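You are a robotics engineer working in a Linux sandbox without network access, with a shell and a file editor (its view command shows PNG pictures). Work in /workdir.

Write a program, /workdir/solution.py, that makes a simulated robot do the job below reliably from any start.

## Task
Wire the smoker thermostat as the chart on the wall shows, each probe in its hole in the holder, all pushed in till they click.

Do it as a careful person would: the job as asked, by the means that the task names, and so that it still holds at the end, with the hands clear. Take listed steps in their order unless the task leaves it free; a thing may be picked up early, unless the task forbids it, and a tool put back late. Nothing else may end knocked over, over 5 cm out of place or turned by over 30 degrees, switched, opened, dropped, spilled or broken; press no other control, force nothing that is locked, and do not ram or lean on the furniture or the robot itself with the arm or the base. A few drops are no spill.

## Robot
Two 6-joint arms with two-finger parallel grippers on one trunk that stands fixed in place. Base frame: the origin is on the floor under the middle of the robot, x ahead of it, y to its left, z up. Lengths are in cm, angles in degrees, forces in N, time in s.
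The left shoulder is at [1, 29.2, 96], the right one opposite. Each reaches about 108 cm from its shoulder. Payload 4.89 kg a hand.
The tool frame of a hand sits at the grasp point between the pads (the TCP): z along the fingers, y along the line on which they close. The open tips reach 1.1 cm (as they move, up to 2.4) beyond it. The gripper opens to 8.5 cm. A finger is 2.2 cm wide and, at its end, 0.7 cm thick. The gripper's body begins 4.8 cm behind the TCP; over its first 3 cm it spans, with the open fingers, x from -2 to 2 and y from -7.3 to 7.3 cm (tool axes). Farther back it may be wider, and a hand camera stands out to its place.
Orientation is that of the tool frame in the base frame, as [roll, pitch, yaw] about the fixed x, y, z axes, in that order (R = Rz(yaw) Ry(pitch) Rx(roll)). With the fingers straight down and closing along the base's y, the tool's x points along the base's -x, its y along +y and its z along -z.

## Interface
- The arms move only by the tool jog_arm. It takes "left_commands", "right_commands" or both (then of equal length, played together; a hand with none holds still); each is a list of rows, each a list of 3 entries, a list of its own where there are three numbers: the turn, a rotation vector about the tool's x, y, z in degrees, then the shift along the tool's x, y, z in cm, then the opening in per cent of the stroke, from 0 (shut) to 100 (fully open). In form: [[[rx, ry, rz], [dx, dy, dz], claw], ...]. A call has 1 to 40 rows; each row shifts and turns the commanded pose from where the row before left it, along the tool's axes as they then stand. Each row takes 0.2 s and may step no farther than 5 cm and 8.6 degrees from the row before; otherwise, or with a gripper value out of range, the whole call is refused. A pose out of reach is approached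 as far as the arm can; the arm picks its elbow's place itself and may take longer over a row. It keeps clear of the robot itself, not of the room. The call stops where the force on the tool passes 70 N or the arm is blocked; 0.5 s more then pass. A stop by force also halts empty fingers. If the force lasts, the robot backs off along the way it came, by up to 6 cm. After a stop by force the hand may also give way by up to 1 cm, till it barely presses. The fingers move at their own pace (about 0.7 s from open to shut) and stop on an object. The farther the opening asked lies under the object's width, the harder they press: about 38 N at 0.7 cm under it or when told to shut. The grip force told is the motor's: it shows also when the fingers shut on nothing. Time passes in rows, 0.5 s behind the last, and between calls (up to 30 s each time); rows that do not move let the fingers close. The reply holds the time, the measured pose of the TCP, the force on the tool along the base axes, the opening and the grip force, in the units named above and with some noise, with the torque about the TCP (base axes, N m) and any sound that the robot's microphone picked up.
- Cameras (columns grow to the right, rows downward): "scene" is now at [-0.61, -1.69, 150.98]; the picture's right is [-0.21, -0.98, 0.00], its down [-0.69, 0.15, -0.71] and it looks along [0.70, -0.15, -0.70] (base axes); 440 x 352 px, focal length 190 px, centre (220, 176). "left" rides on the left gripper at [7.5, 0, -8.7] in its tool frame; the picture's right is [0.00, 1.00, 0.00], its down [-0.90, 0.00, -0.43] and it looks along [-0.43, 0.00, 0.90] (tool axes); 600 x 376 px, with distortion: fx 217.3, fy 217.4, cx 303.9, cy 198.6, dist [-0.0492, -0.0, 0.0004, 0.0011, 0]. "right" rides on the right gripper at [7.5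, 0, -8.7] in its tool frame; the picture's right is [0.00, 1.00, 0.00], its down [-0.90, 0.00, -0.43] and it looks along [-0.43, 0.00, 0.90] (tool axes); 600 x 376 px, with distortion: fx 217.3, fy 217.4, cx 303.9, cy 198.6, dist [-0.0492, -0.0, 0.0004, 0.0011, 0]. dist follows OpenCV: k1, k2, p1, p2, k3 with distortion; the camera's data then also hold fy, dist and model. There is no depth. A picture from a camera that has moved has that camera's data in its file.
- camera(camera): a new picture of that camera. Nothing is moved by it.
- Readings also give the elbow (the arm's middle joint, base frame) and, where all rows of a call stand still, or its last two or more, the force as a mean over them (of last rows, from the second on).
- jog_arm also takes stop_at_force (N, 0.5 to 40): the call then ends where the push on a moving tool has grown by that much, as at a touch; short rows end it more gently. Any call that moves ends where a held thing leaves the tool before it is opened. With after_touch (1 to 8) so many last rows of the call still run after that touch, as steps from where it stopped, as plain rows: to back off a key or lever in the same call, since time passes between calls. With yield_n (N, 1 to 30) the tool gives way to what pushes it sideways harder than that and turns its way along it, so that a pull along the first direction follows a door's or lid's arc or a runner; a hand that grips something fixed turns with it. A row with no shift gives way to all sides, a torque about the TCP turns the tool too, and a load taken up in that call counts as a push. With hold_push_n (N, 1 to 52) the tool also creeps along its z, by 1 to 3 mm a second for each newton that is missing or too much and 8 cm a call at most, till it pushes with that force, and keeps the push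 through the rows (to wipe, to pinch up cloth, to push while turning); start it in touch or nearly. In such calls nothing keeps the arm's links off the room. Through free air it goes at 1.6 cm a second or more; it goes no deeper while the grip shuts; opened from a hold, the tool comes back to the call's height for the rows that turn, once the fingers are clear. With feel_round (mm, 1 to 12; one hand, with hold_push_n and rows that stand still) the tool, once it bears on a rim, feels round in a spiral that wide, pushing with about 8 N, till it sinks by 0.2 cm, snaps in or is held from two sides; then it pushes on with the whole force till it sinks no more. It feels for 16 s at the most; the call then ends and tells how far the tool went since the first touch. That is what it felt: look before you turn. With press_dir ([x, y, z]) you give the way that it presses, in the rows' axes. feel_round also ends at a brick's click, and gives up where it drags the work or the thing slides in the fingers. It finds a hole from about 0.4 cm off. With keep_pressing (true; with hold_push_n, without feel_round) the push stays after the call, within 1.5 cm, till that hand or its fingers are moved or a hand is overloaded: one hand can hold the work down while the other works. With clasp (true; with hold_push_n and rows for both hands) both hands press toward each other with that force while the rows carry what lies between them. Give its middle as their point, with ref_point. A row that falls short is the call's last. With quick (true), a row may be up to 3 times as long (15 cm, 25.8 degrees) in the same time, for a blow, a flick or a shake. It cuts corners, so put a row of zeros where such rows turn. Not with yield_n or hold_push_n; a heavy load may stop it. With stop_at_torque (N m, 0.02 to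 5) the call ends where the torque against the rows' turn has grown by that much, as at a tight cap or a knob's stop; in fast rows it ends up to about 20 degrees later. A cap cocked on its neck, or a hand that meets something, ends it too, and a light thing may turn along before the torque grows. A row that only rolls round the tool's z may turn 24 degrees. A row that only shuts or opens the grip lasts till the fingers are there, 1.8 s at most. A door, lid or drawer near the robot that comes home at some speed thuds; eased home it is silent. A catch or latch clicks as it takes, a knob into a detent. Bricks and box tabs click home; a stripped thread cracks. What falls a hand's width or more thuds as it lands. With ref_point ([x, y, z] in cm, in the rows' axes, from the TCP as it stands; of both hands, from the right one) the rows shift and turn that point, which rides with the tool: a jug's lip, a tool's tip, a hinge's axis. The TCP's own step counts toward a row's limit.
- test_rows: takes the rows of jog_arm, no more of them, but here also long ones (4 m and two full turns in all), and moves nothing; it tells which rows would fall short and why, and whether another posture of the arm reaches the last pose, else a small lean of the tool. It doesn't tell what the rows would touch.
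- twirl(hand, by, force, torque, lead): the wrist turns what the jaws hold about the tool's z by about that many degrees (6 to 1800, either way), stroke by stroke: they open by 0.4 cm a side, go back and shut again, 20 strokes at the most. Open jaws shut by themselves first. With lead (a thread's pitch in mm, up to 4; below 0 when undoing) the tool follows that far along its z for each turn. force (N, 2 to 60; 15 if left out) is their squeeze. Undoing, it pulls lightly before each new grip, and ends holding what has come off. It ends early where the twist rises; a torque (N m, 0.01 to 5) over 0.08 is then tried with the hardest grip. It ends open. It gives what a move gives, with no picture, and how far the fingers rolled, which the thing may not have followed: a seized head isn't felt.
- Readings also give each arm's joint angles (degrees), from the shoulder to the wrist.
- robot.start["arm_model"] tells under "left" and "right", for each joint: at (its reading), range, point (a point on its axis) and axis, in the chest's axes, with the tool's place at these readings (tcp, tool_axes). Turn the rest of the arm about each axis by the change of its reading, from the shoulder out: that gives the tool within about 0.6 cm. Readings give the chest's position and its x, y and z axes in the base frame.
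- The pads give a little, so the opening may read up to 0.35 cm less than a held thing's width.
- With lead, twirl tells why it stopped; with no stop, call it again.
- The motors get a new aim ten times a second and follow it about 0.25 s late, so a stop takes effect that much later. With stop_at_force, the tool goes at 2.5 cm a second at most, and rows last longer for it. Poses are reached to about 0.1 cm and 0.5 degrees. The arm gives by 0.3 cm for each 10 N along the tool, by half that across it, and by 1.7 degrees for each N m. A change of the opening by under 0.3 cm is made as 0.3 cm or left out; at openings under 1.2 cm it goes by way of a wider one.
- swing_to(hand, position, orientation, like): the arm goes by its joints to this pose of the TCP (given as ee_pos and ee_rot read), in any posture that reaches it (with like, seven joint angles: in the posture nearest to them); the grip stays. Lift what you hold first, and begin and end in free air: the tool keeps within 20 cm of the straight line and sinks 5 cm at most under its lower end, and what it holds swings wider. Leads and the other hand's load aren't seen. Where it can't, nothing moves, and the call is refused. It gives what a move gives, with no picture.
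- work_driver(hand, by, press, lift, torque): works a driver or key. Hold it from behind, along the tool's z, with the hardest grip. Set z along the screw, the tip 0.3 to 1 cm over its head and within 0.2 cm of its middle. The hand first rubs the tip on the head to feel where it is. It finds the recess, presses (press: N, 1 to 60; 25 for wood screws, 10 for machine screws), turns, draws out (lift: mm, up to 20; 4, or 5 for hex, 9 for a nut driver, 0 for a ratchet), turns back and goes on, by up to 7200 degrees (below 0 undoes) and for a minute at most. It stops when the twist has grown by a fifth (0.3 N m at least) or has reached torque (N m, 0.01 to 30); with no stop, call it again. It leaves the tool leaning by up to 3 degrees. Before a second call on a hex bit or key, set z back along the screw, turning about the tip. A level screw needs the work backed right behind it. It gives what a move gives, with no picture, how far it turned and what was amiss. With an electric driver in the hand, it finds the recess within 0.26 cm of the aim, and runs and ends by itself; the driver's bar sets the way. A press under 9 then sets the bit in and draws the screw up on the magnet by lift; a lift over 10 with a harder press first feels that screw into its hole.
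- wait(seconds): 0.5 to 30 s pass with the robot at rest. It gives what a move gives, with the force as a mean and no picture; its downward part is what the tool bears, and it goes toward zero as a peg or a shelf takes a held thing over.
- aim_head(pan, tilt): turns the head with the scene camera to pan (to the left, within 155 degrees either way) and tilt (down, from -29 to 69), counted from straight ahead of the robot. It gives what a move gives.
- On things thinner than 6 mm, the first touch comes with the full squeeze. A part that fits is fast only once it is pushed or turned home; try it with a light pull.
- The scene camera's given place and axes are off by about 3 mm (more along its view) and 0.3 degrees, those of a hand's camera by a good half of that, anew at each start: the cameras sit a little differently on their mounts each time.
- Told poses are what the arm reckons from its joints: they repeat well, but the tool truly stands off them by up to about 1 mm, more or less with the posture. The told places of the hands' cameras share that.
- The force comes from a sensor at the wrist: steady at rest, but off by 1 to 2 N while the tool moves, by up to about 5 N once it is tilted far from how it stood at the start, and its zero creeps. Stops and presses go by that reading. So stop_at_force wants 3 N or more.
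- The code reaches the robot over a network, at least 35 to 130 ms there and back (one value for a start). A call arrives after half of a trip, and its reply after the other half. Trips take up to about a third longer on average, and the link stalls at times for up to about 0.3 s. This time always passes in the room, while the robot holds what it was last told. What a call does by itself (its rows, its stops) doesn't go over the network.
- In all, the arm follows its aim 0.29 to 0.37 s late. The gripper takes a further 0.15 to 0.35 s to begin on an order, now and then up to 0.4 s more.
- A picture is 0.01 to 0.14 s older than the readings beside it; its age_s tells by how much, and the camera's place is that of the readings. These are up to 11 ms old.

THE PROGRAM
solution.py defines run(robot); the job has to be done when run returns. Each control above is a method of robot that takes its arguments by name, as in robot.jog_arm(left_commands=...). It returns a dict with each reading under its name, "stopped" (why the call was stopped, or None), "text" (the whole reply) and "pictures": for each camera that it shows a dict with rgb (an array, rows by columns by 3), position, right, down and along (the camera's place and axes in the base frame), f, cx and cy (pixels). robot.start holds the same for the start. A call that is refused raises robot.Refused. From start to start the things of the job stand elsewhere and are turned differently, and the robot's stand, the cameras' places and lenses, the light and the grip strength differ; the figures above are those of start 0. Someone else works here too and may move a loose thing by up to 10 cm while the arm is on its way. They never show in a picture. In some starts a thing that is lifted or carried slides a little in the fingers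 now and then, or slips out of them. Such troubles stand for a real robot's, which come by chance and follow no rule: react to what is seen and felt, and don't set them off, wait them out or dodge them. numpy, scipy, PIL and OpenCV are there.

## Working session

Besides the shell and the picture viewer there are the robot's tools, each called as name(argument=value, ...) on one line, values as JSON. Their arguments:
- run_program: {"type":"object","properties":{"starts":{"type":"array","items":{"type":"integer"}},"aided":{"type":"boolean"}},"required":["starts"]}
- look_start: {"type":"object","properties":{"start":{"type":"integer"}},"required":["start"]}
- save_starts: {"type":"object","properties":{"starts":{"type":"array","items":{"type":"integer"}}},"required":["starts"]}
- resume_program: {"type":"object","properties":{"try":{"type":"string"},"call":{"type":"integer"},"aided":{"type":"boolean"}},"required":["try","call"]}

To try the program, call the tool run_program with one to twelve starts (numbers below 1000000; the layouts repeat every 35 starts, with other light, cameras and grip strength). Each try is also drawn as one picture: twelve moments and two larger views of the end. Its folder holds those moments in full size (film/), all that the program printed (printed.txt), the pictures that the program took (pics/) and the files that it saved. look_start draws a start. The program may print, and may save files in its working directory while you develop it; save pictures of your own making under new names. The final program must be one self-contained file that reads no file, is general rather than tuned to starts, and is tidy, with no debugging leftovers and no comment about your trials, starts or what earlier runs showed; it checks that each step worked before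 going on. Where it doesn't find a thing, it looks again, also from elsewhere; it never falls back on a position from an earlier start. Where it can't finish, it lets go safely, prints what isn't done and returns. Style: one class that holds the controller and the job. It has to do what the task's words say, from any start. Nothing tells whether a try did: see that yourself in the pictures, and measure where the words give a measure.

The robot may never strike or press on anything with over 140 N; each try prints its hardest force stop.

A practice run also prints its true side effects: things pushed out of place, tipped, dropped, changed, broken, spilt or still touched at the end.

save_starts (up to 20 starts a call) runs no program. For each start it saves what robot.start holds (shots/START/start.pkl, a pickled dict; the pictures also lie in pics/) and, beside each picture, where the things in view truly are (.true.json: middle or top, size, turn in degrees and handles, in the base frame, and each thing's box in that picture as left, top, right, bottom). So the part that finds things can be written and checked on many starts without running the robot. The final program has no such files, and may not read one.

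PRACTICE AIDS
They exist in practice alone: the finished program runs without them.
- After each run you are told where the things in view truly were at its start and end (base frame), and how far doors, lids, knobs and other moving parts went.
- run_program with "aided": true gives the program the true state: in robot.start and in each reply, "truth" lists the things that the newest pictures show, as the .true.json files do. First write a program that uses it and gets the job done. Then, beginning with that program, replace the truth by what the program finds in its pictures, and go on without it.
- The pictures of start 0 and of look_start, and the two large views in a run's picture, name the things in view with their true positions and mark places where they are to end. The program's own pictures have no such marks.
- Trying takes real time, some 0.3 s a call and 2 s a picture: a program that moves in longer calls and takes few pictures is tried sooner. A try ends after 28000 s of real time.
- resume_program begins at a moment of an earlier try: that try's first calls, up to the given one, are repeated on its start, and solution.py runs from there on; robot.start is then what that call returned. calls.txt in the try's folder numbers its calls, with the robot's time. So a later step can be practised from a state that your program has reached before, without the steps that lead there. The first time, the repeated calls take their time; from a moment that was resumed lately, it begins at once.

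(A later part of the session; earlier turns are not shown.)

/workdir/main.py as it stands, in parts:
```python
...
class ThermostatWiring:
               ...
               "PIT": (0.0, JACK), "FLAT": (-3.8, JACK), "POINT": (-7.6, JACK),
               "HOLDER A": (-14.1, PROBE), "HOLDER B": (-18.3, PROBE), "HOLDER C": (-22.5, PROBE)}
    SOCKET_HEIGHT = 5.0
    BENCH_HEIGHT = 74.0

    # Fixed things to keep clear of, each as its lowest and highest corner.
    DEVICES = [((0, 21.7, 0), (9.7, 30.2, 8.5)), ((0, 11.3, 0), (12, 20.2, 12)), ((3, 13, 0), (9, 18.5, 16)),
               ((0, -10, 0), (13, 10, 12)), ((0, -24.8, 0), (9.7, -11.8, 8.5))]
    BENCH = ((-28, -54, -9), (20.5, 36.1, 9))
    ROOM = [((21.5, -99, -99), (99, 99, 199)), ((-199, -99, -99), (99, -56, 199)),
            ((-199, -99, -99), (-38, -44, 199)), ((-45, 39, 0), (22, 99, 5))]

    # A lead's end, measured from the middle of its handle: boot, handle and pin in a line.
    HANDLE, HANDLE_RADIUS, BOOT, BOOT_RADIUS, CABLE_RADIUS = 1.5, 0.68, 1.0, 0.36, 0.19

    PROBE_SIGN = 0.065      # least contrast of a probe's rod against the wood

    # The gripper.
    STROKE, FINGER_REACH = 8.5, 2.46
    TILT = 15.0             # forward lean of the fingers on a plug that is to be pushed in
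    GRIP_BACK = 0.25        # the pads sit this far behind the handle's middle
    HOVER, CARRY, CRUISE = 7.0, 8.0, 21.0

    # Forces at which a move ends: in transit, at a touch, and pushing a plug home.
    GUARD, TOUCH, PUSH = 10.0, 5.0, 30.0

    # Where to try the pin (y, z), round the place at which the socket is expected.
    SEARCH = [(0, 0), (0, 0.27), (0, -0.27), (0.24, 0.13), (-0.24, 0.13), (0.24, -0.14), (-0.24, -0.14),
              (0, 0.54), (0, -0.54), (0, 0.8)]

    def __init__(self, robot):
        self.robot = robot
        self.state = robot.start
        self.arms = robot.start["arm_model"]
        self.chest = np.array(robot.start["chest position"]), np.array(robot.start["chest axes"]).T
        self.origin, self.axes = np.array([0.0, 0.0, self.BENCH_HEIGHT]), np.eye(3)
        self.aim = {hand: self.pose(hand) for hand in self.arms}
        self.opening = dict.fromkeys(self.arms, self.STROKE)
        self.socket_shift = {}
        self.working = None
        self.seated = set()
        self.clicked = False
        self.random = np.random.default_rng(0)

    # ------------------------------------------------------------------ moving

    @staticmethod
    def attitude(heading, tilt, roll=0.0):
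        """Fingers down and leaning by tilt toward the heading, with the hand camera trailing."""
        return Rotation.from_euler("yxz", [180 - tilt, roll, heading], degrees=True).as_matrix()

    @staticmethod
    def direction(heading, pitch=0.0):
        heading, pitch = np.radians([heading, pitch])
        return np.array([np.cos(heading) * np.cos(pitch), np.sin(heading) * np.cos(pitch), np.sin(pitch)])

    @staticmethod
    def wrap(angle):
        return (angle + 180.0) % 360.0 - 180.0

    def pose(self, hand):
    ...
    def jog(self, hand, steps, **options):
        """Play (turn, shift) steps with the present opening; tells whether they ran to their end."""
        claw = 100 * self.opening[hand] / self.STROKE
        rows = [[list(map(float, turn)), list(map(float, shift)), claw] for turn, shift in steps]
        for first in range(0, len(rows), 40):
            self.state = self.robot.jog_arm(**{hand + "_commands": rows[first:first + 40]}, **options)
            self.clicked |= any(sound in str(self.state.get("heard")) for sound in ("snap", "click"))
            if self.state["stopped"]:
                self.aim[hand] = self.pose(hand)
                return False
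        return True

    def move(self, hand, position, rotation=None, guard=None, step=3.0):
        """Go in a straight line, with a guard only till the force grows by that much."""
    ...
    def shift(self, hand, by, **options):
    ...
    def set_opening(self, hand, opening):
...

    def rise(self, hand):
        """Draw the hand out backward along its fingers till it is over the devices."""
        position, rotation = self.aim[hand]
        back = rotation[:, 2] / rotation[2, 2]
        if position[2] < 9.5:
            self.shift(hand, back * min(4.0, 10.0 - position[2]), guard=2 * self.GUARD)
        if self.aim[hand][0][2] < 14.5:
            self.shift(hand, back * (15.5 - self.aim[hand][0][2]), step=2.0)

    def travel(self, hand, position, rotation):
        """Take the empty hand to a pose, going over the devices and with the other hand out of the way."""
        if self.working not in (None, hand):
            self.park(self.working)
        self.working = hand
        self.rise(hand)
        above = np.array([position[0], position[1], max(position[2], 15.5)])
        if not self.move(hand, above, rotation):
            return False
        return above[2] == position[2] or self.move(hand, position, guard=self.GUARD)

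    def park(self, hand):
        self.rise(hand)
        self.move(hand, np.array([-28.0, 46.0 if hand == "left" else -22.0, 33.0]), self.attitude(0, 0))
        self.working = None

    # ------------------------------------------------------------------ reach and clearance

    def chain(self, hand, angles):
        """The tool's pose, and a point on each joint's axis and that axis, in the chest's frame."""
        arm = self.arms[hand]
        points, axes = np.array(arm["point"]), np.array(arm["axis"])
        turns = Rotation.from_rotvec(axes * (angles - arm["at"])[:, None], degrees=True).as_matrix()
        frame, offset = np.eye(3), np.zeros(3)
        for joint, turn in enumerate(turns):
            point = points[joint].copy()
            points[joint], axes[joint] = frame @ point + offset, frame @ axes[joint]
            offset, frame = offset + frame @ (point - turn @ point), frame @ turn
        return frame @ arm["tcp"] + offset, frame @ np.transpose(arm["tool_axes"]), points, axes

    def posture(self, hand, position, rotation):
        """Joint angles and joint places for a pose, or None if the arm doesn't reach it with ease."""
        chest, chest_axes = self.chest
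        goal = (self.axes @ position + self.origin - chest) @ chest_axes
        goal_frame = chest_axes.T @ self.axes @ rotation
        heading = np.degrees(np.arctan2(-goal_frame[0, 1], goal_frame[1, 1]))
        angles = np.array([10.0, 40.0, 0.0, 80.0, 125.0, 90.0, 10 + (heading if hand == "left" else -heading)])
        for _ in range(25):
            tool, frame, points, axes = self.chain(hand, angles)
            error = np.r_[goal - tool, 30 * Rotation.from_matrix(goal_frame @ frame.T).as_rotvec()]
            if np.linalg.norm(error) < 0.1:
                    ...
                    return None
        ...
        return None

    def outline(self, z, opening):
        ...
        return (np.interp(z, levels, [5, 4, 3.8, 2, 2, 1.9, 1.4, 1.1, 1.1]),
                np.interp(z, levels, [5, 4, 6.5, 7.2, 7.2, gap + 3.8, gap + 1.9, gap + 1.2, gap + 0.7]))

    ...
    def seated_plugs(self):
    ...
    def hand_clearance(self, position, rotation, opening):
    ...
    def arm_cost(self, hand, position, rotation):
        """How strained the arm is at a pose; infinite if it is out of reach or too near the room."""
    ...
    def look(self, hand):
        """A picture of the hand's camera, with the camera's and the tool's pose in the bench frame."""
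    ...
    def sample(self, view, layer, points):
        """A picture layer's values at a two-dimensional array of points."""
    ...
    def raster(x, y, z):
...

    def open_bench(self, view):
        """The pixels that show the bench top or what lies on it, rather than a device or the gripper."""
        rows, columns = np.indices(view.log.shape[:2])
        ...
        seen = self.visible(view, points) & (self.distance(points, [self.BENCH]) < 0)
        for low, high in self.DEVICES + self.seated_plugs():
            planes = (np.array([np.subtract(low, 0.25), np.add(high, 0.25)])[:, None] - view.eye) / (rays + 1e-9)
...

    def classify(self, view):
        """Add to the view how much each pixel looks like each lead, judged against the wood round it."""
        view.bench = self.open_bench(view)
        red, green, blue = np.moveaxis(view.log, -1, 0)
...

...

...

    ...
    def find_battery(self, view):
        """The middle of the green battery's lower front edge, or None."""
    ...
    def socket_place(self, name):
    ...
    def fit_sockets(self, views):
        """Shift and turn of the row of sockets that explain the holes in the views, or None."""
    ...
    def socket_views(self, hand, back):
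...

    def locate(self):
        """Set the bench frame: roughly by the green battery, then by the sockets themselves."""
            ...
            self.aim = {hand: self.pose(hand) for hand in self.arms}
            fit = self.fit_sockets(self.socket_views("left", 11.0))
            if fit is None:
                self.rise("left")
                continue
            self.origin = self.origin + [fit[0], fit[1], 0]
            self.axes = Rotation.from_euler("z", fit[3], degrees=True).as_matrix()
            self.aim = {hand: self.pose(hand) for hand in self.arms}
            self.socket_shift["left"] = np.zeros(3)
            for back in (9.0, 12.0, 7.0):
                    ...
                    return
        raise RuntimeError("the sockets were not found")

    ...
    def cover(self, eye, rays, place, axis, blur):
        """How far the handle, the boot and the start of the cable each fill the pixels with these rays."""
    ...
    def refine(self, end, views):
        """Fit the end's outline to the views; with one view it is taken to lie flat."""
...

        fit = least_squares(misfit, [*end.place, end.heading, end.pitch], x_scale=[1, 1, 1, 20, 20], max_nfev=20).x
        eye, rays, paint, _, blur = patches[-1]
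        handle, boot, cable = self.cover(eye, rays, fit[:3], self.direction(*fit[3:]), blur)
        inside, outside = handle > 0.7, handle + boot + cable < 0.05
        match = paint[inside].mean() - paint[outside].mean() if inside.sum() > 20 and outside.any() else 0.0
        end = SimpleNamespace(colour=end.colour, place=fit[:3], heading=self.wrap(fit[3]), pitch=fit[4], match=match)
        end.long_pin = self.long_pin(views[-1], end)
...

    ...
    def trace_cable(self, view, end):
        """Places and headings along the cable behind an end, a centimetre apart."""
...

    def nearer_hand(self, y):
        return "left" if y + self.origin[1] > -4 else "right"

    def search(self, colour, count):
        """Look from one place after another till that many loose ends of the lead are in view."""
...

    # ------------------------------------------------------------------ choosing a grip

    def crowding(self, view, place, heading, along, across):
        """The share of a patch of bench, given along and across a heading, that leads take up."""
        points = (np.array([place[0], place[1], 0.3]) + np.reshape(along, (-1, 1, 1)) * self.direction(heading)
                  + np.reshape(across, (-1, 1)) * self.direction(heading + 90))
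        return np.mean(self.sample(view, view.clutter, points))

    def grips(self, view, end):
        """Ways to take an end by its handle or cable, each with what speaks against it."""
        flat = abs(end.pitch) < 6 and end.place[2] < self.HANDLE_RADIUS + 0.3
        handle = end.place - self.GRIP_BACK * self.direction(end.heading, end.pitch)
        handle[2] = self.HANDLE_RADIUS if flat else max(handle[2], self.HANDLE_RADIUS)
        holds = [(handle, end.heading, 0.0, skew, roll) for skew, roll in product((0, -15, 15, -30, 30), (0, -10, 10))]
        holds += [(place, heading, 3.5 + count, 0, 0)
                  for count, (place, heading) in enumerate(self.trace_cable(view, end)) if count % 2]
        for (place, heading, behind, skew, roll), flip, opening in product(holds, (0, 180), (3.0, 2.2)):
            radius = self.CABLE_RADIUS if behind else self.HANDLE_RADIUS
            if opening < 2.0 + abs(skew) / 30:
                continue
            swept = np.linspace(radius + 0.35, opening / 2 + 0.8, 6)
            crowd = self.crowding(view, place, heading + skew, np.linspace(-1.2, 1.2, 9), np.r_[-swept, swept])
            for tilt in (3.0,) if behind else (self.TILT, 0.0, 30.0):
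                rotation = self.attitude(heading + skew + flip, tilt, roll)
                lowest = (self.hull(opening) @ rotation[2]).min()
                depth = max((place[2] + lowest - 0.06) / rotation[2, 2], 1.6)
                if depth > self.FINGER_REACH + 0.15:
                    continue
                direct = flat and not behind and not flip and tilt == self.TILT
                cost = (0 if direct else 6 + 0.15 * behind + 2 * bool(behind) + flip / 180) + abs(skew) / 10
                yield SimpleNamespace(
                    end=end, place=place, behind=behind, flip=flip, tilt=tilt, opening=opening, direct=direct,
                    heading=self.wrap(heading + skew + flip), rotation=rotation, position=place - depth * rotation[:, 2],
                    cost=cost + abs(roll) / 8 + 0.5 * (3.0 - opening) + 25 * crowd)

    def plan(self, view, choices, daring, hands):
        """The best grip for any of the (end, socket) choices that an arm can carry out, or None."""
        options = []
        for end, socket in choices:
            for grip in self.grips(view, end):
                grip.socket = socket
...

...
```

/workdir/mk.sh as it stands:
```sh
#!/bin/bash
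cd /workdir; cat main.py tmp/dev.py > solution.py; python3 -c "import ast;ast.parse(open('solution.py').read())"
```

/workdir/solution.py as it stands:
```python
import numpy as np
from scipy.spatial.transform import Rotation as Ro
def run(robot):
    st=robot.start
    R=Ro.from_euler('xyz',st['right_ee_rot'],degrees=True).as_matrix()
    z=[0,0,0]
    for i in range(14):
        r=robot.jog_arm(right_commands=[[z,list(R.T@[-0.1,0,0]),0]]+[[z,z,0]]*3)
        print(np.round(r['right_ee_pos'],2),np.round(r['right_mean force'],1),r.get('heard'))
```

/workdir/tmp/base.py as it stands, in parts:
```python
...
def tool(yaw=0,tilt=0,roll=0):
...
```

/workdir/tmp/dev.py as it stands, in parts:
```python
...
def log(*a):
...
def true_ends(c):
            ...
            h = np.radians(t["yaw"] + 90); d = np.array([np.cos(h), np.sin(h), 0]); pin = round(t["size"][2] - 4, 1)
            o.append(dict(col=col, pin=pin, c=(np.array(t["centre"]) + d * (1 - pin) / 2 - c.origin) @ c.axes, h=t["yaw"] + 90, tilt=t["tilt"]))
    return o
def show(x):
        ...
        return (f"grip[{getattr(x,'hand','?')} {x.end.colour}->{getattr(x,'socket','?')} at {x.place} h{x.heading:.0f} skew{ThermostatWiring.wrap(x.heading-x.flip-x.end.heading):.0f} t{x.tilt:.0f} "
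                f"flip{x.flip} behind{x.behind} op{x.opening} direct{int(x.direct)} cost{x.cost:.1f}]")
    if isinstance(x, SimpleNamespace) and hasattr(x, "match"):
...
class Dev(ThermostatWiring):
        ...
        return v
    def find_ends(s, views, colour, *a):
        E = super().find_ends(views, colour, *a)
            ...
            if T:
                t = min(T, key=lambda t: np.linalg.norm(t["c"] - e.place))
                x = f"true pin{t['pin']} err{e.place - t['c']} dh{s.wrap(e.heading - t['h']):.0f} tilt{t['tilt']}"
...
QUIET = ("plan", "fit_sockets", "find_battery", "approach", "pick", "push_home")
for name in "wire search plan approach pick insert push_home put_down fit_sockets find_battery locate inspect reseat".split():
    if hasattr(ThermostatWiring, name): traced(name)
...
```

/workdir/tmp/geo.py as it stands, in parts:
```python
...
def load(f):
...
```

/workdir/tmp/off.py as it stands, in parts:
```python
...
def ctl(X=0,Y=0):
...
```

```bash
cd /workdir && python3 - <<'EOF'
s=open('main.py').read()
def between(a,b): 
    i=s.index(a); return s[i:s.index(b,i)]
s=s.replace("BENCH = ((-28, -54, -9), (20.5, 36.1, 9))","BENCH = ((-27.3, -54, -9), (20.5, 36.1, 9))")
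s=s.replace("GUARD, TOUCH, PUSH = 10.0, 5.0, 30.0","GUARD, TOUCH, POKE, PUSH = 6.0, 5.0, 9.0, 30.0")
s=s.replace("# Forces at which a move ends: in transit, at a touch, and pushing a plug home.","# Forces at which a move ends: in transit, at a touch, trying a pin, and pushing a plug home.")
s=s.replace("    HOVER, CARRY, CRUISE = 7.0, 8.0, 21.0\n","    CAMERA = np.array([7.5, 0.0, -8.7])\n    HOVER, CARRY, CLEAR, CRUISE = 7.0, 9.0, 15.5, 21.0\n")
s=s.replace('''        self.socket_shift = {}
''','''        self.socket_shift = {hand: [0.0] for hand in self.arms}
''')
s=s.replace('''        self.seated = set()
''','''        self.seated, self.doubtful = set(), set()
''')
s=s.replace('''    def attitude(heading, tilt, roll=0.0):''','''    def attitude(heading, tilt):''').replace('''Rotation.from_euler("yxz", [180 - tilt, roll, heading], degrees=True)''','''Rotation.from_euler("yz", [180 - tilt, heading], degrees=True)''')
s=s.replace('''    @staticmethod
    def direction(''','''    @staticmethod
    def heading_of(rotation):
        return np.degrees(np.arctan2(-rotation[0, 1], rotation[1, 1]))

    @staticmethod
    def direction(''')
s=s.replace("heading = np.degrees(np.arctan2(-goal_frame[0, 1], goal_frame[1, 1]))","heading = self.heading_of(goal_frame)")
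s=s.replace('''            self.clicked |= any(sound in str(self.state.get("heard")) for sound in ("snap", "click"))
            if self.state["stopped"]:
''','''            heard = str(self.state.get("heard"))
            self.clicked |= "snap" in heard or "click" in heard
            # A snagged cable may have loosened any plug that is in.
            if "pop" in heard or self.state["stopped"] and options.get("stop_at_force") in (None, self.GUARD):
                self.doubtful |= self.seated
            if self.state["stopped"]:
''')
s=s.replace(between("    def rise(self, hand):","    # ------------------------------------------------------------------ reach"),'''    def rise(self, hand):
        """Draw the hand out backward along its fingers till it is over the devices."""
        for _ in range(4):
            position, rotation = self.aim[hand]
            if position[2] > self.CLEAR - 1:
                return
            if not self.shift(hand, rotation[:, 2] / rotation[2, 2] * (self.CLEAR - position[2]), guard=self.GUARD):
                self.give_way(hand)

    def give_way(self, hand):
        """Follow the pull of a cable that has caught on the hand, as far as there is room."""
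        pull = np.array(self.state[hand + "_contact_force"]) @ self.axes * [1, 1, 0]
        position, rotation = self.aim[hand]
        if np.linalg.norm(pull) > 1.5:
            position = position + 2 * pull / np.linalg.norm(pull)
            if self.hand_clearance(position, rotation, self.state[hand + "_opening"]) > 0.3:
                self.move(hand, position, guard=self.GUARD)

    def travel(self, hand, position, rotation):
        """Take the empty hand to a pose, going over the devices and with the other hand out of the way."""
        if self.working not in (None, hand):
            self.park(self.working)
        self.working = hand
        self.rise(hand)
        start, frame = self.aim[hand]
        above = np.array([position[0], position[1], max(position[2], self.CLEAR)])
        headings = self.heading_of(frame), self.heading_of(rotation)
        if np.ptp(headings) > 170:
            self.move(hand, (start + above) / 2, self.attitude(np.mean(headings), 5))
        if not self.move(hand, above, rotation):
            return False
        return above[2] == position[2] or self.move(hand, position, guard=self.TOUCH)

    def park(self, hand):
        self.rise(hand)
        self.move(hand, np.array([-28.0, 46.0 if hand == "left" else -22.0, 33.0]), self.attitude(0, 0))
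        self.working = None

''')
s=s.replace("np.interp(z, levels, [5, 4, 6.5, 7.2, 7.2, gap + 3.8, gap + 1.9, gap + 1.2, gap + 0.7]))",
 "np.interp(z, levels, [5, 4, 6.3, *[6.3 + gap / 4] * 2, gap + 3.8, gap + 1.9, gap + 1.2, gap + 0.7]))")
s=s.replace('''    def open_bench(self, view):''','''    def open_bench(self, view, screens):''').replace("for low, high in self.DEVICES + self.seated_plugs():","for low, high in screens:")
s=s.replace('''"""The pixels that show the bench top or what lies on it, rather than a device or the gripper."""''','''"""The pixels that show the bench top or what is on it, rather than the gripper or one of the screens."""''')
s=s.replace('''    def classify(self, view):''','''    def classify(self, view, with_seated=False):''').replace("view.bench = self.open_bench(view)","view.bench = self.open_bench(view, self.DEVICES + ([] if with_seated else self.seated_plugs()))")
s=s.replace(between('''            self.socket_shift["left"] = np.zeros(3)''','''        raise RuntimeError("the sockets'''),'''            # The other hand's camera errs in its own way, so the mean of the two is the better guess.
            fit = self.fit_sockets(self.socket_views("right", 9.0))
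            if fit is not None:
                self.reframe(fit / 2)
            return
''')
s=s.replace(between('''            self.origin = self.origin + [fit[0], fit[1], 0]''','''            # The other hand's'''),'''            self.reframe(fit)
''')
s=s.replace(between('''    def locate(self):''','''            fit = self.fit_sockets(self.socket_views("left"'''),'''    def reframe(self, change):
        """Shift the bench frame by x and y and turn it by the last entry of the change."""
        self.origin = self.origin + self.axes @ [change[0], change[1], 0]
        self.axes = self.axes @ Rotation.from_euler("z", change[-1], degrees=True).as_matrix()
        self.aim = {hand: self.pose(hand) for hand in self.arms}

    def locate(self):
        """Set the bench frame: roughly by the green battery, then by the sockets themselves."""
        for x, y in ((58, 8), (54, 22), (54, -4), (45, 10)):
            self.travel("left", np.array([x, y, self.BENCH_HEIGHT + 27]) - self.origin, self.attitude(0, 25))
            battery = self.find_battery(self.look("left"))
            if battery is None:
                continue
            self.reframe(battery - [0, self.SOCKETS["BATTERY"][0], 0])
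''')
s=s.replace('''            if fit is None:
                self.rise("left")
                continue
''','''            if fit is None:
                continue
''')
s=s.replace('''    def nearer_hand(self, y):''','''    def look_down(self, hand, place):
        """A picture from straight above a place, in which cables that hang show where they are."""
        eye = np.array([min(place[0], -5.0), place[1], self.CRUISE + 7])
        poses = [(eye - rotation @ self.CAMERA, rotation) for rotation in (self.attitude(turn, 5) for turn in (0, 90, -90))]
        costs = [self.arm_cost(hand, *pose) + 9 * (pose[0][0] > 0) for pose in poses]
        self.travel(hand, *poses[np.argmin(np.add(costs, [0, 1, 1]))])
        return self.look(hand)

    def nearer_hand(self, y):''')
s=s[:s.index("    # ------------------------------------------------------------------ choosing a grip")]+'''    # ------------------------------------------------------------------ choosing a grip

    def share(self, view, layer, place, heading, along, across):
        """A picture layer's mean over a patch of bench that is given along and across a heading."""
        points = (np.array([place[0], place[1], 0.4]) + np.reshape(along, (-1, 1, 1)) * self.direction(heading)
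                  + np.reshape(across, (-1, 1)) * self.direction(heading + 90))
        return np.mean(self.sample(view, layer, points))

    def grips(self, view, end):
        """Ways to take an end by its handle or cable, each with what speaks against it.

        The fingers come down at entry, along the end's axis, and slide from there to their place:
        that sweeps aside a cable which crosses the handle.
        """
        handle = end.place - self.GRIP_BACK * self.direction(end.heading, end.pitch)
        holds = [(handle, end.heading, 0.0, skew, 0.0) for skew in (0, -15, 15, -40, 40)]
        holds += [(handle, end.heading, 0.0, 0, entry) for entry in (-2.5, -4.5, 3.0)]
        holds += [(place, heading, 3.5 + count, skew, 0.0) for skew in (0, -45, 45)
                  for count, (place, heading) in enumerate(self.trace_cable(view, end)) if count % 2]
        pad = np.linspace(-1.3, 1.3, 11)
        for (place, heading, behind, skew, entry), opening in product(holds, (2.2, 3.0, 4.2)):
            if not 2.2 + abs(skew) / 21 * (not behind) <= opening <= 3.0 + abs(skew) / 30:
                continue
            reach = self.CABLE_RADIUS if behind else self.HANDLE_RADIUS
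            swept = np.linspace(min(reach + 0.35 + abs(skew) / 40, opening / 2), opening / 2 + 0.9, 6)
            landing, crowd = (self.share(view, view.clutter, place, heading + skew, pad + at, np.r_[-swept, swept])
                              for at in (entry, 0.0))
            for flip, tilt in product((0, 180), (3.0,) if behind else (self.TILT, 0.0, 30.0)):
                rotation = self.attitude(heading + skew + flip, tilt)
                lowest = self.FINGER_REACH * rotation[2, 2] + 1.1 * rotation[2, 0]
                depth = max((place[2] + lowest - 0.06) / rotation[2, 2], 1.6)
                direct = not (end.pitch or behind or flip) and tilt == self.TILT and abs(skew) < 20
                detour = 0 if direct else 8 + 2 * bool(behind) + 0.15 * behind + flip / 180 + 2 * (tilt != self.TILT)
                yield SimpleNamespace(
                    end=end, place=place, behind=behind, flip=flip, tilt=tilt, opening=opening, direct=direct,
                    heading=self.wrap(heading + skew + flip), rotation=rotation, position=place - depth * rotation[:, 2],
                    entry=entry * self.direction(heading),
                    cost=detour + abs(skew) / 15 + abs(entry) / 4 + 0.5 * abs(opening - 3) + 20 * landing + 10 * crowd)

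    def plan(self, view, choices, daring, hands):
        """The best grip for any of the (end, socket, cost) choices that an arm can carry out, or None."""
        options = []
        for end, socket, cost in choices:
            for grip in self.grips(view, end):
                grip.socket = socket
                grip.cost += cost + daring * self.random.random()
                options.append(grip)
        at_socket = {(hand, socket): self.arm_cost(hand, *self.seat_pose(socket))
                     for hand, (_, socket, _) in product(hands, choices)}
        best = None
        for grip in sorted(options, key=lambda grip: grip.cost):
            if best and grip.cost >= best.cost:
                break
            path = [grip.position + grip.entry + [0, 0, height] for height in np.linspace(0, self.HOVER, 4)]
            room = min(self.hand_clearance(position, grip.rotation, grip.opening) for position in [grip.position, *path])
            if room < 0.3:
                continue
            for hand in hands:
                cost = grip.cost + max(0.0, 1.0 - room) + 0.7 * (hand != self.working)
                cost += max(self.arm_cost(hand, grip.position + [0, 0, height], grip.rotation) for height in (0, 13))
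                direct = grip.direct and np.isfinite(at_socket[hand, grip.socket])
                cost += at_socket[hand, grip.socket] if direct else 8 * grip.direct
                if cost < (best.cost if best else np.inf):
                    best = SimpleNamespace(**{**vars(grip), "hand": hand, "cost": cost, "direct": direct})
        return best

    def choices(self, ends, sockets):
        """Which end may go to which socket; long ways and crossing the lead's other end count against it."""
        pairs = product(ends, sockets)
        if len(sockets) == 2 and self.SOCKETS[sockets[1]][1] == self.PROBE:
            pairs = [(end, sockets[int(end.long_pin > self.PROBE_SIGN)]) for end in ends]
            if len(ends) == 2:
                pairs = zip(sorted(ends, key=lambda end: end.long_pin), sockets)
        for end, socket in pairs:
            y, goal = end.place[1], self.SOCKETS[socket][0]
            crossing = sum(abs(goal - other.place[1]) for other in ends if (y - other.place[1]) * (goal - other.place[1]) < 0)
            yield end, socket, abs(goal - y) / 10 + min(crossing, 8) / 3

    # ------------------------------------------------------------------ handling

    def holding(self, hand):
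        return 1.2 < self.state[hand + "_opening"] < 1.55

    def approach(self, view, grip, daring):
        """Choose the grip anew from straight above, then hover over it and check it; gives that grip or None."""
        hand, end, socket = grip.hand, grip.end, grip.socket
        above = self.classify(self.look_down(hand, end.place))
        ends = self.find_ends([above], end.colour, end.place, 3.0)
        if ends:
            view, end = above, ends[0]
        grip = self.plan(view, [(end, socket, 0.0)], daring, [hand])
        if grip is None:
            return None
        self.set_opening(hand, grip.opening)
        if not self.travel(hand, grip.position + [0, 0, self.HOVER], grip.rotation):
            return None
        close = self.classify(self.look(hand))
        if grip.behind:
            around = np.linspace(-0.5, 0.5, 5)
            return grip if self.share(close, close.paint[end.colour], grip.place, 0, around, around) > 0.1 else None
        ends = self.find_ends([close], end.colour, end.place, 4.0)
        if not ends:
            return None
        seen = ends[0]
        if np.linalg.norm(seen.place - end.place) < 0.9 and abs(self.wrap(seen.heading - end.heading)) < 12:
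            change = (seen.place - end.place) / 2
            grip.place, grip.position = grip.place + change, grip.position + change
        else:
            # The views disagree: the end is off the bench top, or it has moved.
            raised = self.refine(end, [view, close])
            if raised.match < 0.5 or raised.place[2] < 1.0 or self.refine(raised, [view, close]).match < 0.5:
                return None
            grip = self.plan(view, [(raised, socket, 0.0)], daring, [hand])
        if grip:
            others = [close.paint[colour] for colour, names in self.CHART.items() if self.seated & set(names)]
            ahead = np.arange(2.0, self.SOCKETS[socket][1] + 2.0, 0.2)
            grip.covered = any(self.share(view, view.paint[colour], end.place, end.heading, ahead, [-0.6, 0.6]) > 0.03
                               for colour, names in self.CHART.items() if self.seated & set(names))
        return grip

    def pick(self, grip):
        """Close the fingers on the planned place; tells whether they hold something of the lead."""
        hand, landing = grip.hand, grip.position + grip.entry
        self.set_opening(hand, grip.opening)
        if not self.move(hand, landing + [0, 0, self.HOVER - 1.5], grip.rotation, guard=self.TOUCH):
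            return False
        self.move(hand, landing + [0, 0, 1.6], guard=self.TOUCH)
        if grip.entry.any():
            self.move(hand, landing + [0, 0, 0.2], guard=self.TOUCH, step=0.25)
            self.move(hand, grip.position + [0, 0, max(0.2, self.pose(hand)[0][2] - landing[2])], guard=self.TOUCH, step=0.4)
        self.move(hand, grip.position, guard=self.TOUCH, step=0.25)
        if np.linalg.norm(self.pose(hand)[0] - grip.position) > 0.6:
            return False
        self.set_opening(hand, 0.0)
        width = self.state[hand + "_opening"]
        if not (0.1 < width < 0.8 if grip.behind else 0.5 < width < grip.opening - 0.3):
            self.set_opening(hand, grip.opening)
            return False
        # The pads centre the plug and line it up; the rest follows from where it lay.
        position, rotation = self.pose(hand)
        grip.held = (grip.place - position) @ rotation * [1, 0, 1]
        axis = self.direction(grip.heading) @ rotation
        grip.tilt = np.degrees(np.arctan2(axis[2], -axis[0]))
        grip.direct &= self.holding(hand)
        return True

    def carry(self, grip, place, heading, guard=None, step=3.0):
        """Bring the held point of the lead to a place, with the hand at that heading."""
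        rotation = self.attitude(heading, grip.tilt)
        return self.move(grip.hand, place - rotation @ grip.held, rotation, guard or self.GUARD, step)

    def held_place(self, grip):
        position, rotation = self.pose(grip.hand)
        return position + rotation @ grip.held

    def lift_clear(self, grip):
        """Leave by the way the fingers came, shed a cable from the pin, and draw back to where the end can turn."""
        hand, pin = grip.hand, self.SOCKETS[grip.socket][1]
        if grip.entry.any() and not self.shift(hand, grip.entry + [0, 0, 0.3], guard=self.GUARD):
            return False
        if not self.shift(hand, [0, 0, self.CARRY - self.held_place(grip)[2]], guard=self.GUARD):
            return False
        position, rotation = self.aim[hand]
        shed = position - (pin + 1.5) * self.direction(grip.heading + grip.flip)
        if grip.covered and self.hand_clearance(shed, rotation, 1.5) > 1 and not self.move(hand, shed, guard=self.GUARD):
            return False
        back = -(pin + 4.0) - self.held_place(grip)[0]
        return back > -0.5 or self.shift(hand, [back, 0, 0], guard=self.GUARD)

    def lower(self, grip, height):
        """Lower what is held till it is at that height or bears on something, and let it go."""
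        hand = grip.hand
        drop = self.held_place(grip)[2] - height
        if drop < 2.5 or self.shift(hand, [0, 0, 1.5 - drop], guard=self.TOUCH):
            self.shift(hand, [0, 0, height - self.held_place(grip)[2]], guard=self.TOUCH, step=0.3)
        self.set_opening(hand, 3.0)

    def drag_back(self, grip):
        """Pull the held cable away from the devices, so that its end trails and points at them."""
        if self.shift(grip.hand, [0, 0, 4.0], guard=self.GUARD):
            place = self.held_place(grip)
            goal = np.array([max(min(place[0] - 6, -11 - grip.behind), -25), np.clip(place[1], -32, 32), place[2]])
            self.carry(grip, goal, grip.heading)
        self.lower(grip, 0.5)

    def put_down(self, view, grip):
        """Lay the held end on a free patch of bench near its socket, pointing at the devices if it can."""
        hand, (y, pin) = grip.hand, self.SOCKETS[grip.socket]
        heading = np.copysign(max(100.0, abs(grip.heading)), grip.heading) if grip.flip else 0.0
        rotation = self.attitude(heading, grip.tilt)
        tether = [self.socket_place(name) for name in self.seated & set(self.CHART[grip.end.colour])]
        spots = []
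        for dx, dy in product(np.arange(-21, -pin - 5, 2.0), np.arange(-30, 31, 1.5)):
            spot = np.array([dx, y + dy, self.HANDLE_RADIUS])
            if -34 < spot[1] < 33 and all(np.linalg.norm(spot - socket) < 25 for socket in tether):
                crowd = self.share(view, view.clutter, spot, heading + grip.flip, np.arange(-3, pin + 2, 0.3), np.arange(-3, 3, 0.3))
                spots.append((60 * crowd + np.hypot(dx + pin + 9, dy) / 5 + self.random.random(), spot))
        for _, spot in sorted(spots, key=lambda spot: spot[0]):
            position = spot - rotation @ grip.held
            if self.hand_clearance(position, rotation, 3.0) > 1 and self.arm_cost(hand, position, rotation) < 3:
                if not (self.lift_clear(grip) and self.carry(grip, np.array([*spot[:2], self.CARRY]), heading)):
                    self.give_way(hand)
                break
        self.lower(grip, self.HANDLE_RADIUS + 0.05)

    def seat_pose(self, socket):
        """The hand's pose on the handle of a plug that is home."""
        rotation = self.attitude(0, self.TILT)
        return self.socket_place(socket) - [self.HANDLE + self.GRIP_BACK, 0, 0] - 2.1 * rotation[:, 2], rotation

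    def insert(self, grip):
        """Carry the held end to its socket and push it home; tells whether it clicked."""
        hand, pin = grip.hand, self.SOCKETS[grip.socket][1]
        # Where the held point is when the pin's tip is at the socket's mouth.
        mouth = self.socket_place(grip.socket) + [-self.GRIP_BACK - self.HANDLE - pin, np.mean(self.socket_shift[hand]), 0]
        arrived = self.lift_clear(grip) and self.carry(grip, np.array([mouth[0] - 2.3, mouth[1], self.CARRY]), 0)
        grip.heading, grip.entry, grip.covered = self.heading_of(self.aim[hand][1]), np.zeros(3), False
        front = 0.3 * pin - 0.7
        for y, z in self.SEARCH:
            line = mouth + [0, y, z]
            if not (arrived and self.holding(hand) and self.carry(grip, line - [0.8, 0, 0], 0)):
                return False
            self.sight(grip, y, z)
            self.clicked = False
            self.carry(grip, line + [min(pin, 1.5), 0, 0], 0, self.POKE, 0.15)
            depth = self.held_place(grip)[0] - mouth[0]
            if depth > front + 0.15:
                self.push_home(hand, mouth[0] + pin - self.held_place(grip)[0])
                if self.clicked:
                    self.socket_shift[hand].append(self.held_place(grip)[1] - self.SOCKETS[grip.socket][0])
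                    return True
            front = max(depth, 0.8) if pin == self.PROBE else depth
            self.shift(hand, [mouth[0] - 0.8 - self.held_place(grip)[0], 0, 0], guard=self.PUSH)
        return False

    def sight(self, grip, y, z):
        pass

    def push_home(self, hand, way):
        """Push the plug on by the way that is left and firmly against its seat, then ease off."""
        start = self.pose(hand)[0]
        if way > 2.0:
            self.shift(hand, [way - 1.4, 0, 0], guard=self.PUSH / 2, step=0.3)
        self.shift(hand, [start[0] + way + 1.2 - self.pose(hand)[0][0], 0, 0], guard=self.PUSH, step=0.15)
        push = -(np.array(self.state[hand + "_contact_force"]) @ self.axes)[0]
        if push > 6:
            self.shift(hand, [-0.03 * (push - 4), 0, 0])

    def press_again(self, socket):
        """Grip a plug that may have come loose and push it home; tells whether it was there."""
        position, rotation = self.seat_pose(socket)
        hand = min(self.arms, key=lambda hand: self.arm_cost(hand, position, rotation) + 0.7 * (hand != self.working))
        position[1] += np.mean(self.socket_shift[hand])
        self.set_opening(hand, 2.5)
        for out in np.arange(0.3, self.SOCKETS[socket][1], 1.8):
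            self.travel(hand, position - [out, 0, 0] - 6 * rotation[:, 2], rotation)
            self.move(hand, position - [out, 0, 0], guard=self.TOUCH, step=0.4)
            self.set_opening(hand, 0.0)
            found = 1.2 < self.state[hand + "_opening"] < 2.2
            if found:
                self.push_home(hand, out + 1.0)
            self.set_opening(hand, 2.5)
            if found:
                return True
        return False

    # ------------------------------------------------------------------ the job

    def wire(self, colour):
        """Put both ends of a lead into their sockets."""
        failures = 0
        while failures < 10:
            sockets = [name for name in self.CHART[colour] if name not in self.seated]
            if not sockets:
                return
            view, ends = self.search(colour, len(sockets))
            daring = 2.0 * max(0, failures - 1)
            grip = self.plan(view, list(self.choices(ends, sockets)), daring, list(self.arms))
            grip = grip and self.approach(view, grip, daring)
            if not (grip and self.pick(grip)):
                failures += 1 if ends else 4
            elif grip.direct and self.insert(grip):
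                self.set_opening(grip.hand, 2.5)
                self.seated.add(grip.socket)
                print(f"{colour} lead: clicked into {grip.socket}")
            else:
                failures += 1
                if grip.behind:
                    self.drag_back(grip)
                elif self.state[grip.hand + "_opening"] > 0.1:
                    self.put_down(view, grip)
                self.set_opening(grip.hand, 3.0)

    def inspect(self):
        """Look at the plugs from above, and doubt each one whose colour doesn't show at its socket."""
        handle = self.raster(np.linspace(-2.8, -1.6, 7), np.linspace(-0.35, 0.35, 5), 0.3)
        unseen = set(self.seated)
        for y in (-16.0, 0.0, 18.0):
            view = self.classify(self.look_down(self.nearer_hand(y), np.array([-5.0, y, 0.0])), with_seated=True)
            unseen -= {name for colour, names in self.CHART.items() for name in names
                       if self.sample(view, view.paint[colour], self.socket_place(name) + handle).mean() > 0.4}
        self.doubtful |= unseen

    def run(self):
        try:
            self.locate()
            for _ in range(3):
                for colour in self.CHART:
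                    self.wire(colour)
                self.inspect()
                doubtful, self.doubtful = self.doubtful, set()
                self.seated -= {name for name in self.SOCKETS if name in doubtful and not self.press_again(name)}
                if len(self.seated) == len(self.SOCKETS) and not self.doubtful:
                    break
        except (RuntimeError, self.robot.Refused) as trouble:
            print("stopped:", trouble)
        if self.working:
            self.park(self.working)
        missing = [f"{colour} lead in {name}" for colour, names in self.CHART.items() for name in names
                   if name not in self.seated]
        print("not done: " + ", ".join(missing) if missing else "all five leads are wired")


def run(robot):
    ThermostatWiring(robot).run()
'''
s=s.replace('''            others = [close.paint[colour] for colour, names in self.CHART.items() if self.seated & set(names)]
''','')
s=s.replace("end = SimpleNamespace(colour=end.colour, place=fit[:3], heading=self.wrap(fit[3]), pitch=fit[4], match=match)",
'''if len(views) == 1:
            fit[2], fit[4] = self.HANDLE_RADIUS, 0.0
        end = SimpleNamespace(colour=end.colour, place=fit[:3], heading=self.wrap(fit[3]), pitch=fit[4], match=match)''')
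s=s.replace("if raised.match < 0.5 or raised.place[2] < 1.0 or self.refine(raised, [view, close]).match < 0.5:","if raised.match < 0.5 or raised.place[2] < 1.0:")
s=s.replace('''        eye, rays, paint, _, blur = patches[-1]
        handle, boot, cable = self.cover(eye, rays, fit[:3], self.direction(*fit[3:]), blur)
        inside, outside = handle > 0.7, handle + boot + cable < 0.05
        match = paint[inside].mean() - paint[outside].mean() if inside.sum() > 20 and outside.any() else 0.0
''','''        match = 1.0
        for eye, rays, paint, _, blur in patches:
            handle, boot, cable = self.cover(eye, rays, fit[:3], self.direction(*fit[3:]), blur)
            inside, outside = handle > 0.7, handle + boot + cable < 0.05
            match = min(match, paint[inside].mean() - paint[outside].mean() if inside.sum() > 40 and outside.any() else 0.0)
''')
open('main.py','w').write(s)

d=open('tmp/dev.py').read()
d=d.replace('''            o.append(dict(col=col, pin=pin, c=(np.array(t["centre"]) + d * (1 - pin) / 2 - c.origin) @ c.axes, h=t["yaw"] + 90, tilt=t["tilt"]))''',
'''            for sg in (1, -1):
                o.append(dict(col=col, pin=pin, c=(np.array(t["centre"]) + sg * d * (1 - pin) / 2 - c.origin) @ c.axes, h=t["yaw"] + 90 * sg, tilt=t["tilt"]))''')
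d=d.replace('''t = min(T, key=lambda t: np.linalg.norm(t["c"] - e.place))''','''t = min(T, key=lambda t: np.linalg.norm(t["c"] - e.place) + abs(s.wrap(e.heading - t["h"])) / 200)''')
d=d.replace('''f"flip{x.flip} behind''','''f"en{np.linalg.norm(x.entry):.1f} cov{getattr(x,'covered','?')} flip{x.flip} behind''')
d=d.replace('''    def find_ends(s, views''','''    def sight(s, grip, y, z):
        if y == 0 and z == 0:
            v = s.look(grip.hand); hp = s.held_place(grip)
            T = [t for t in true_ends(s) if t["col"] == grip.end.colour and abs(s.wrap(t["h"])) < 90]
            if T:
                t = min(T, key=lambda t: np.linalg.norm(t["c"] - hp))
                log("  inhand", grip.socket, "off", t["c"] - hp - [s.GRIP_BACK, 0, 0], "h", s.wrap(t["h"]), "tilt", t["tilt"])
    def find_ends(s, views''')
d=d.replace("inspect reseat","inspect press_again drag_back")
open('tmp/dev.py','w').write(d)
EOF
./mk.sh; python3 -m pyflakes main.py 2>/dev/null; python3 - <<'EOF'
import sys; sys.path.insert(0,'/workdir/tmp')
from off import *
import time
def loadv(d,i):
    r=pickle.load(open(f'/workdir/runs/{d}/v{i:03d}.pkl','rb')); c=ctl(); c.origin,c.axes,c.seated=r['origin'],r['axes'],r['seated']; c.state={**c.state,**r['state']}; c.robot.pic=r['pic']
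    return c,c.look(r['hand'])
for i,col in ((9,'yellow'),(11,'yellow'),(27,'yellow'),(41,'white'),(46,'black')):
    c,v=loadv('009_start11',i); t=time.time(); v=c.classify(v); E=c.find_ends([v],col,v.tool[0],34); t1=time.time()
    so=[n for n in c.CHART[col] if n not in c.seated]
    g=c.plan(v,list(c.choices(E,so)),0,['left','right']); print(i,[(e.place,round(e.match,2)) for e in E],t1-t,time.time()-t1)
    print({k:x for k,x in vars(g).items() if k not in('end','rotation')})
EOF
```

```text
9 [(array([-15.06, -24.11,   0.68]), np.float32(0.66)), (array([-12.95, -19.13,   0.68]), np.float32(0.61))] 1.6846284866333008 0.1963801383972168
{'place': array([-13.2 , -19.08,   0.68]), 'behind': 0.0, 'flip': 0, 'tilt': 15.0, 'opening': 3.0, 'direct': np.True_, 'heading': np.float64(-11.173911354308444), 'position': array([-13.74, -18.98,   2.72]), 'entry': array([-2.45,  0.48, -0.  ]), 'cost': np.float64(3.1243876350131456), 'socket': 'POINT', 'hand': 'right'}
11 [(array([ -9.45, -18.3 ,   0.68]), np.float32(0.91))] 1.469386100769043 0.06569147109985352
{'place': array([ -9.45, -18.05,   0.68]), 'behind': 0.0, 'flip': 0, 'tilt': 15.0, 'opening': 3.0, 'direct': np.True_, 'heading': np.float64(-106.81084925040828), 'position': array([ -9.29, -17.53,   2.72]), 'entry': array([-0., -0.,  0.]), 'cost': np.float64(6.635824730161354), 'socket': 'POINT', 'hand': 'right'}
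27 [(array([-11.83, -10.76,   0.68]), np.float32(0.88))] 1.289665699005127 0.08119082450866699
{'place': array([-11.63, -10.61,   0.68]), 'behind': 0.0, 'flip': 0, 'tilt': 15.0, 'opening': 3.0, 'direct': np.True_, 'heading': np.float64(-143.4053566700588), 'position': array([-11.19, -10.29,   2.72]), 'entry': array([-0., -0.,  0.]), 'cost': np.float64(4.956989965139852), 'socket': 'POINT', 'hand': 'right'}
41 [(array([-3.51, 20.83,  0.68]), np.float32(0.93))] 1.3886253833770752 0.3233466148376465
{'place': array([-7.44, 13.33,  0.19]), 'behind': 8.5, 'flip': 0, 'tilt': 3.0, 'opening': 3.0, 'direct': False, 'heading': np.float64(71.46609046314259), 'position': array([-7.48, 13.21,  2.57]), 'entry': array([0., 0., 0.]), 'cost': np.float64(16.108397694179345), 'socket': 'FAN', 'hand': 'right'}
46 [(array([-6.73, 28.31,  0.68]), np.float32(0.69)), (array([-7.27, 33.46,  0.68]), np.float32(0.66))] 1.0590744018554688 0.09173369407653809
{'place': array([-6.98, 28.28,  0.68]), 'behind': 0.0, 'flip': 0, 'tilt': 15.0, 'opening': 3.0, 'direct': np.True_, 'heading': np.float64(7.7897112059508515), 'position': array([-7.52, 28.2 ,  2.72]), 'entry': array([0., 0., 0.]), 'cost': np.float64(0.9309817210815211), 'socket': 'BATTERY', 'hand': 'left'}
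```

```bash
cd /workdir && cat > tmp/sum.py <<'EOF'
import sys,re,glob
for d in sorted(sum([glob.glob(f'/workdir/runs/{a}*') for a in sys.argv[1:]],[])):
    L=open(d+'/log.txt').read().split('\n'); out=[]; pokes=0
    for l in L:
        if l.startswith('> wire') : out.append('| '+l.split()[-1][:3])
        if l.startswith('< plan') and l.endswith('None'): out.append('noplan')
        if l.startswith('< approach') and l.endswith('None'): out.append('APP'+l.split()[2])
        if l.startswith('< pick') and l.endswith('False'): out.append('PICK'+l.split()[2])
        if l.startswith('> put_down'): out.append('put'+l.split()[2])
        if l.startswith('> drag_back'): out.append('drag'+l.split()[2])
        if l.startswith('< search') and l.endswith('())'): out.append('NOTFOUND'+l.split()[2])
        if l.startswith('> insert'):
            pokes=0; m=re.search(r'->(\w+ ?[ABC]?) .*\] h(-?\d+) skew(-?\d+).* en([\d.]+) cov(\w+)',l); name=m[1].split()[-1][:3]+f'(h{m[2]}'+(f' s{m[3]}' if m[3] not in('0','-0') else '')+(f' e{m[4]}' if m[4]!='0.0' else '')+(' c' if m[5]=='True' else '')+')'
        if ' g9.0 ' in l: pokes+=1
        if l.startswith('< insert'): out.append(name+(f'x{pokes}' if pokes!=1 else '')+('' if l.endswith('True') else 'FAIL'+l.split()[2]))
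        if 'STOP' in l and (' g6.0 ' in l or ' g- ' in l): out.append('snag'+l.split()[1])
        if l.endswith('pop'): out.append('POP'+l.split()[1])
        if l.startswith('< press_again'): out.append('P' if l.endswith('True') else 'Pgone')
        if l.startswith('> inspect'): out.append('| insp')
        if 'Traceback' in l: out.append('CRASH')
    s=' '.join(out); s=re.sub(r'(\| (blu|yel|red|whi|bla) )+(?=\| )','',s)
    print(d.split('/')[-1],s,'==',open(d+'/printed.txt').read().strip().split('\n')[-2:])
EOF
```

```text
(no output)
```

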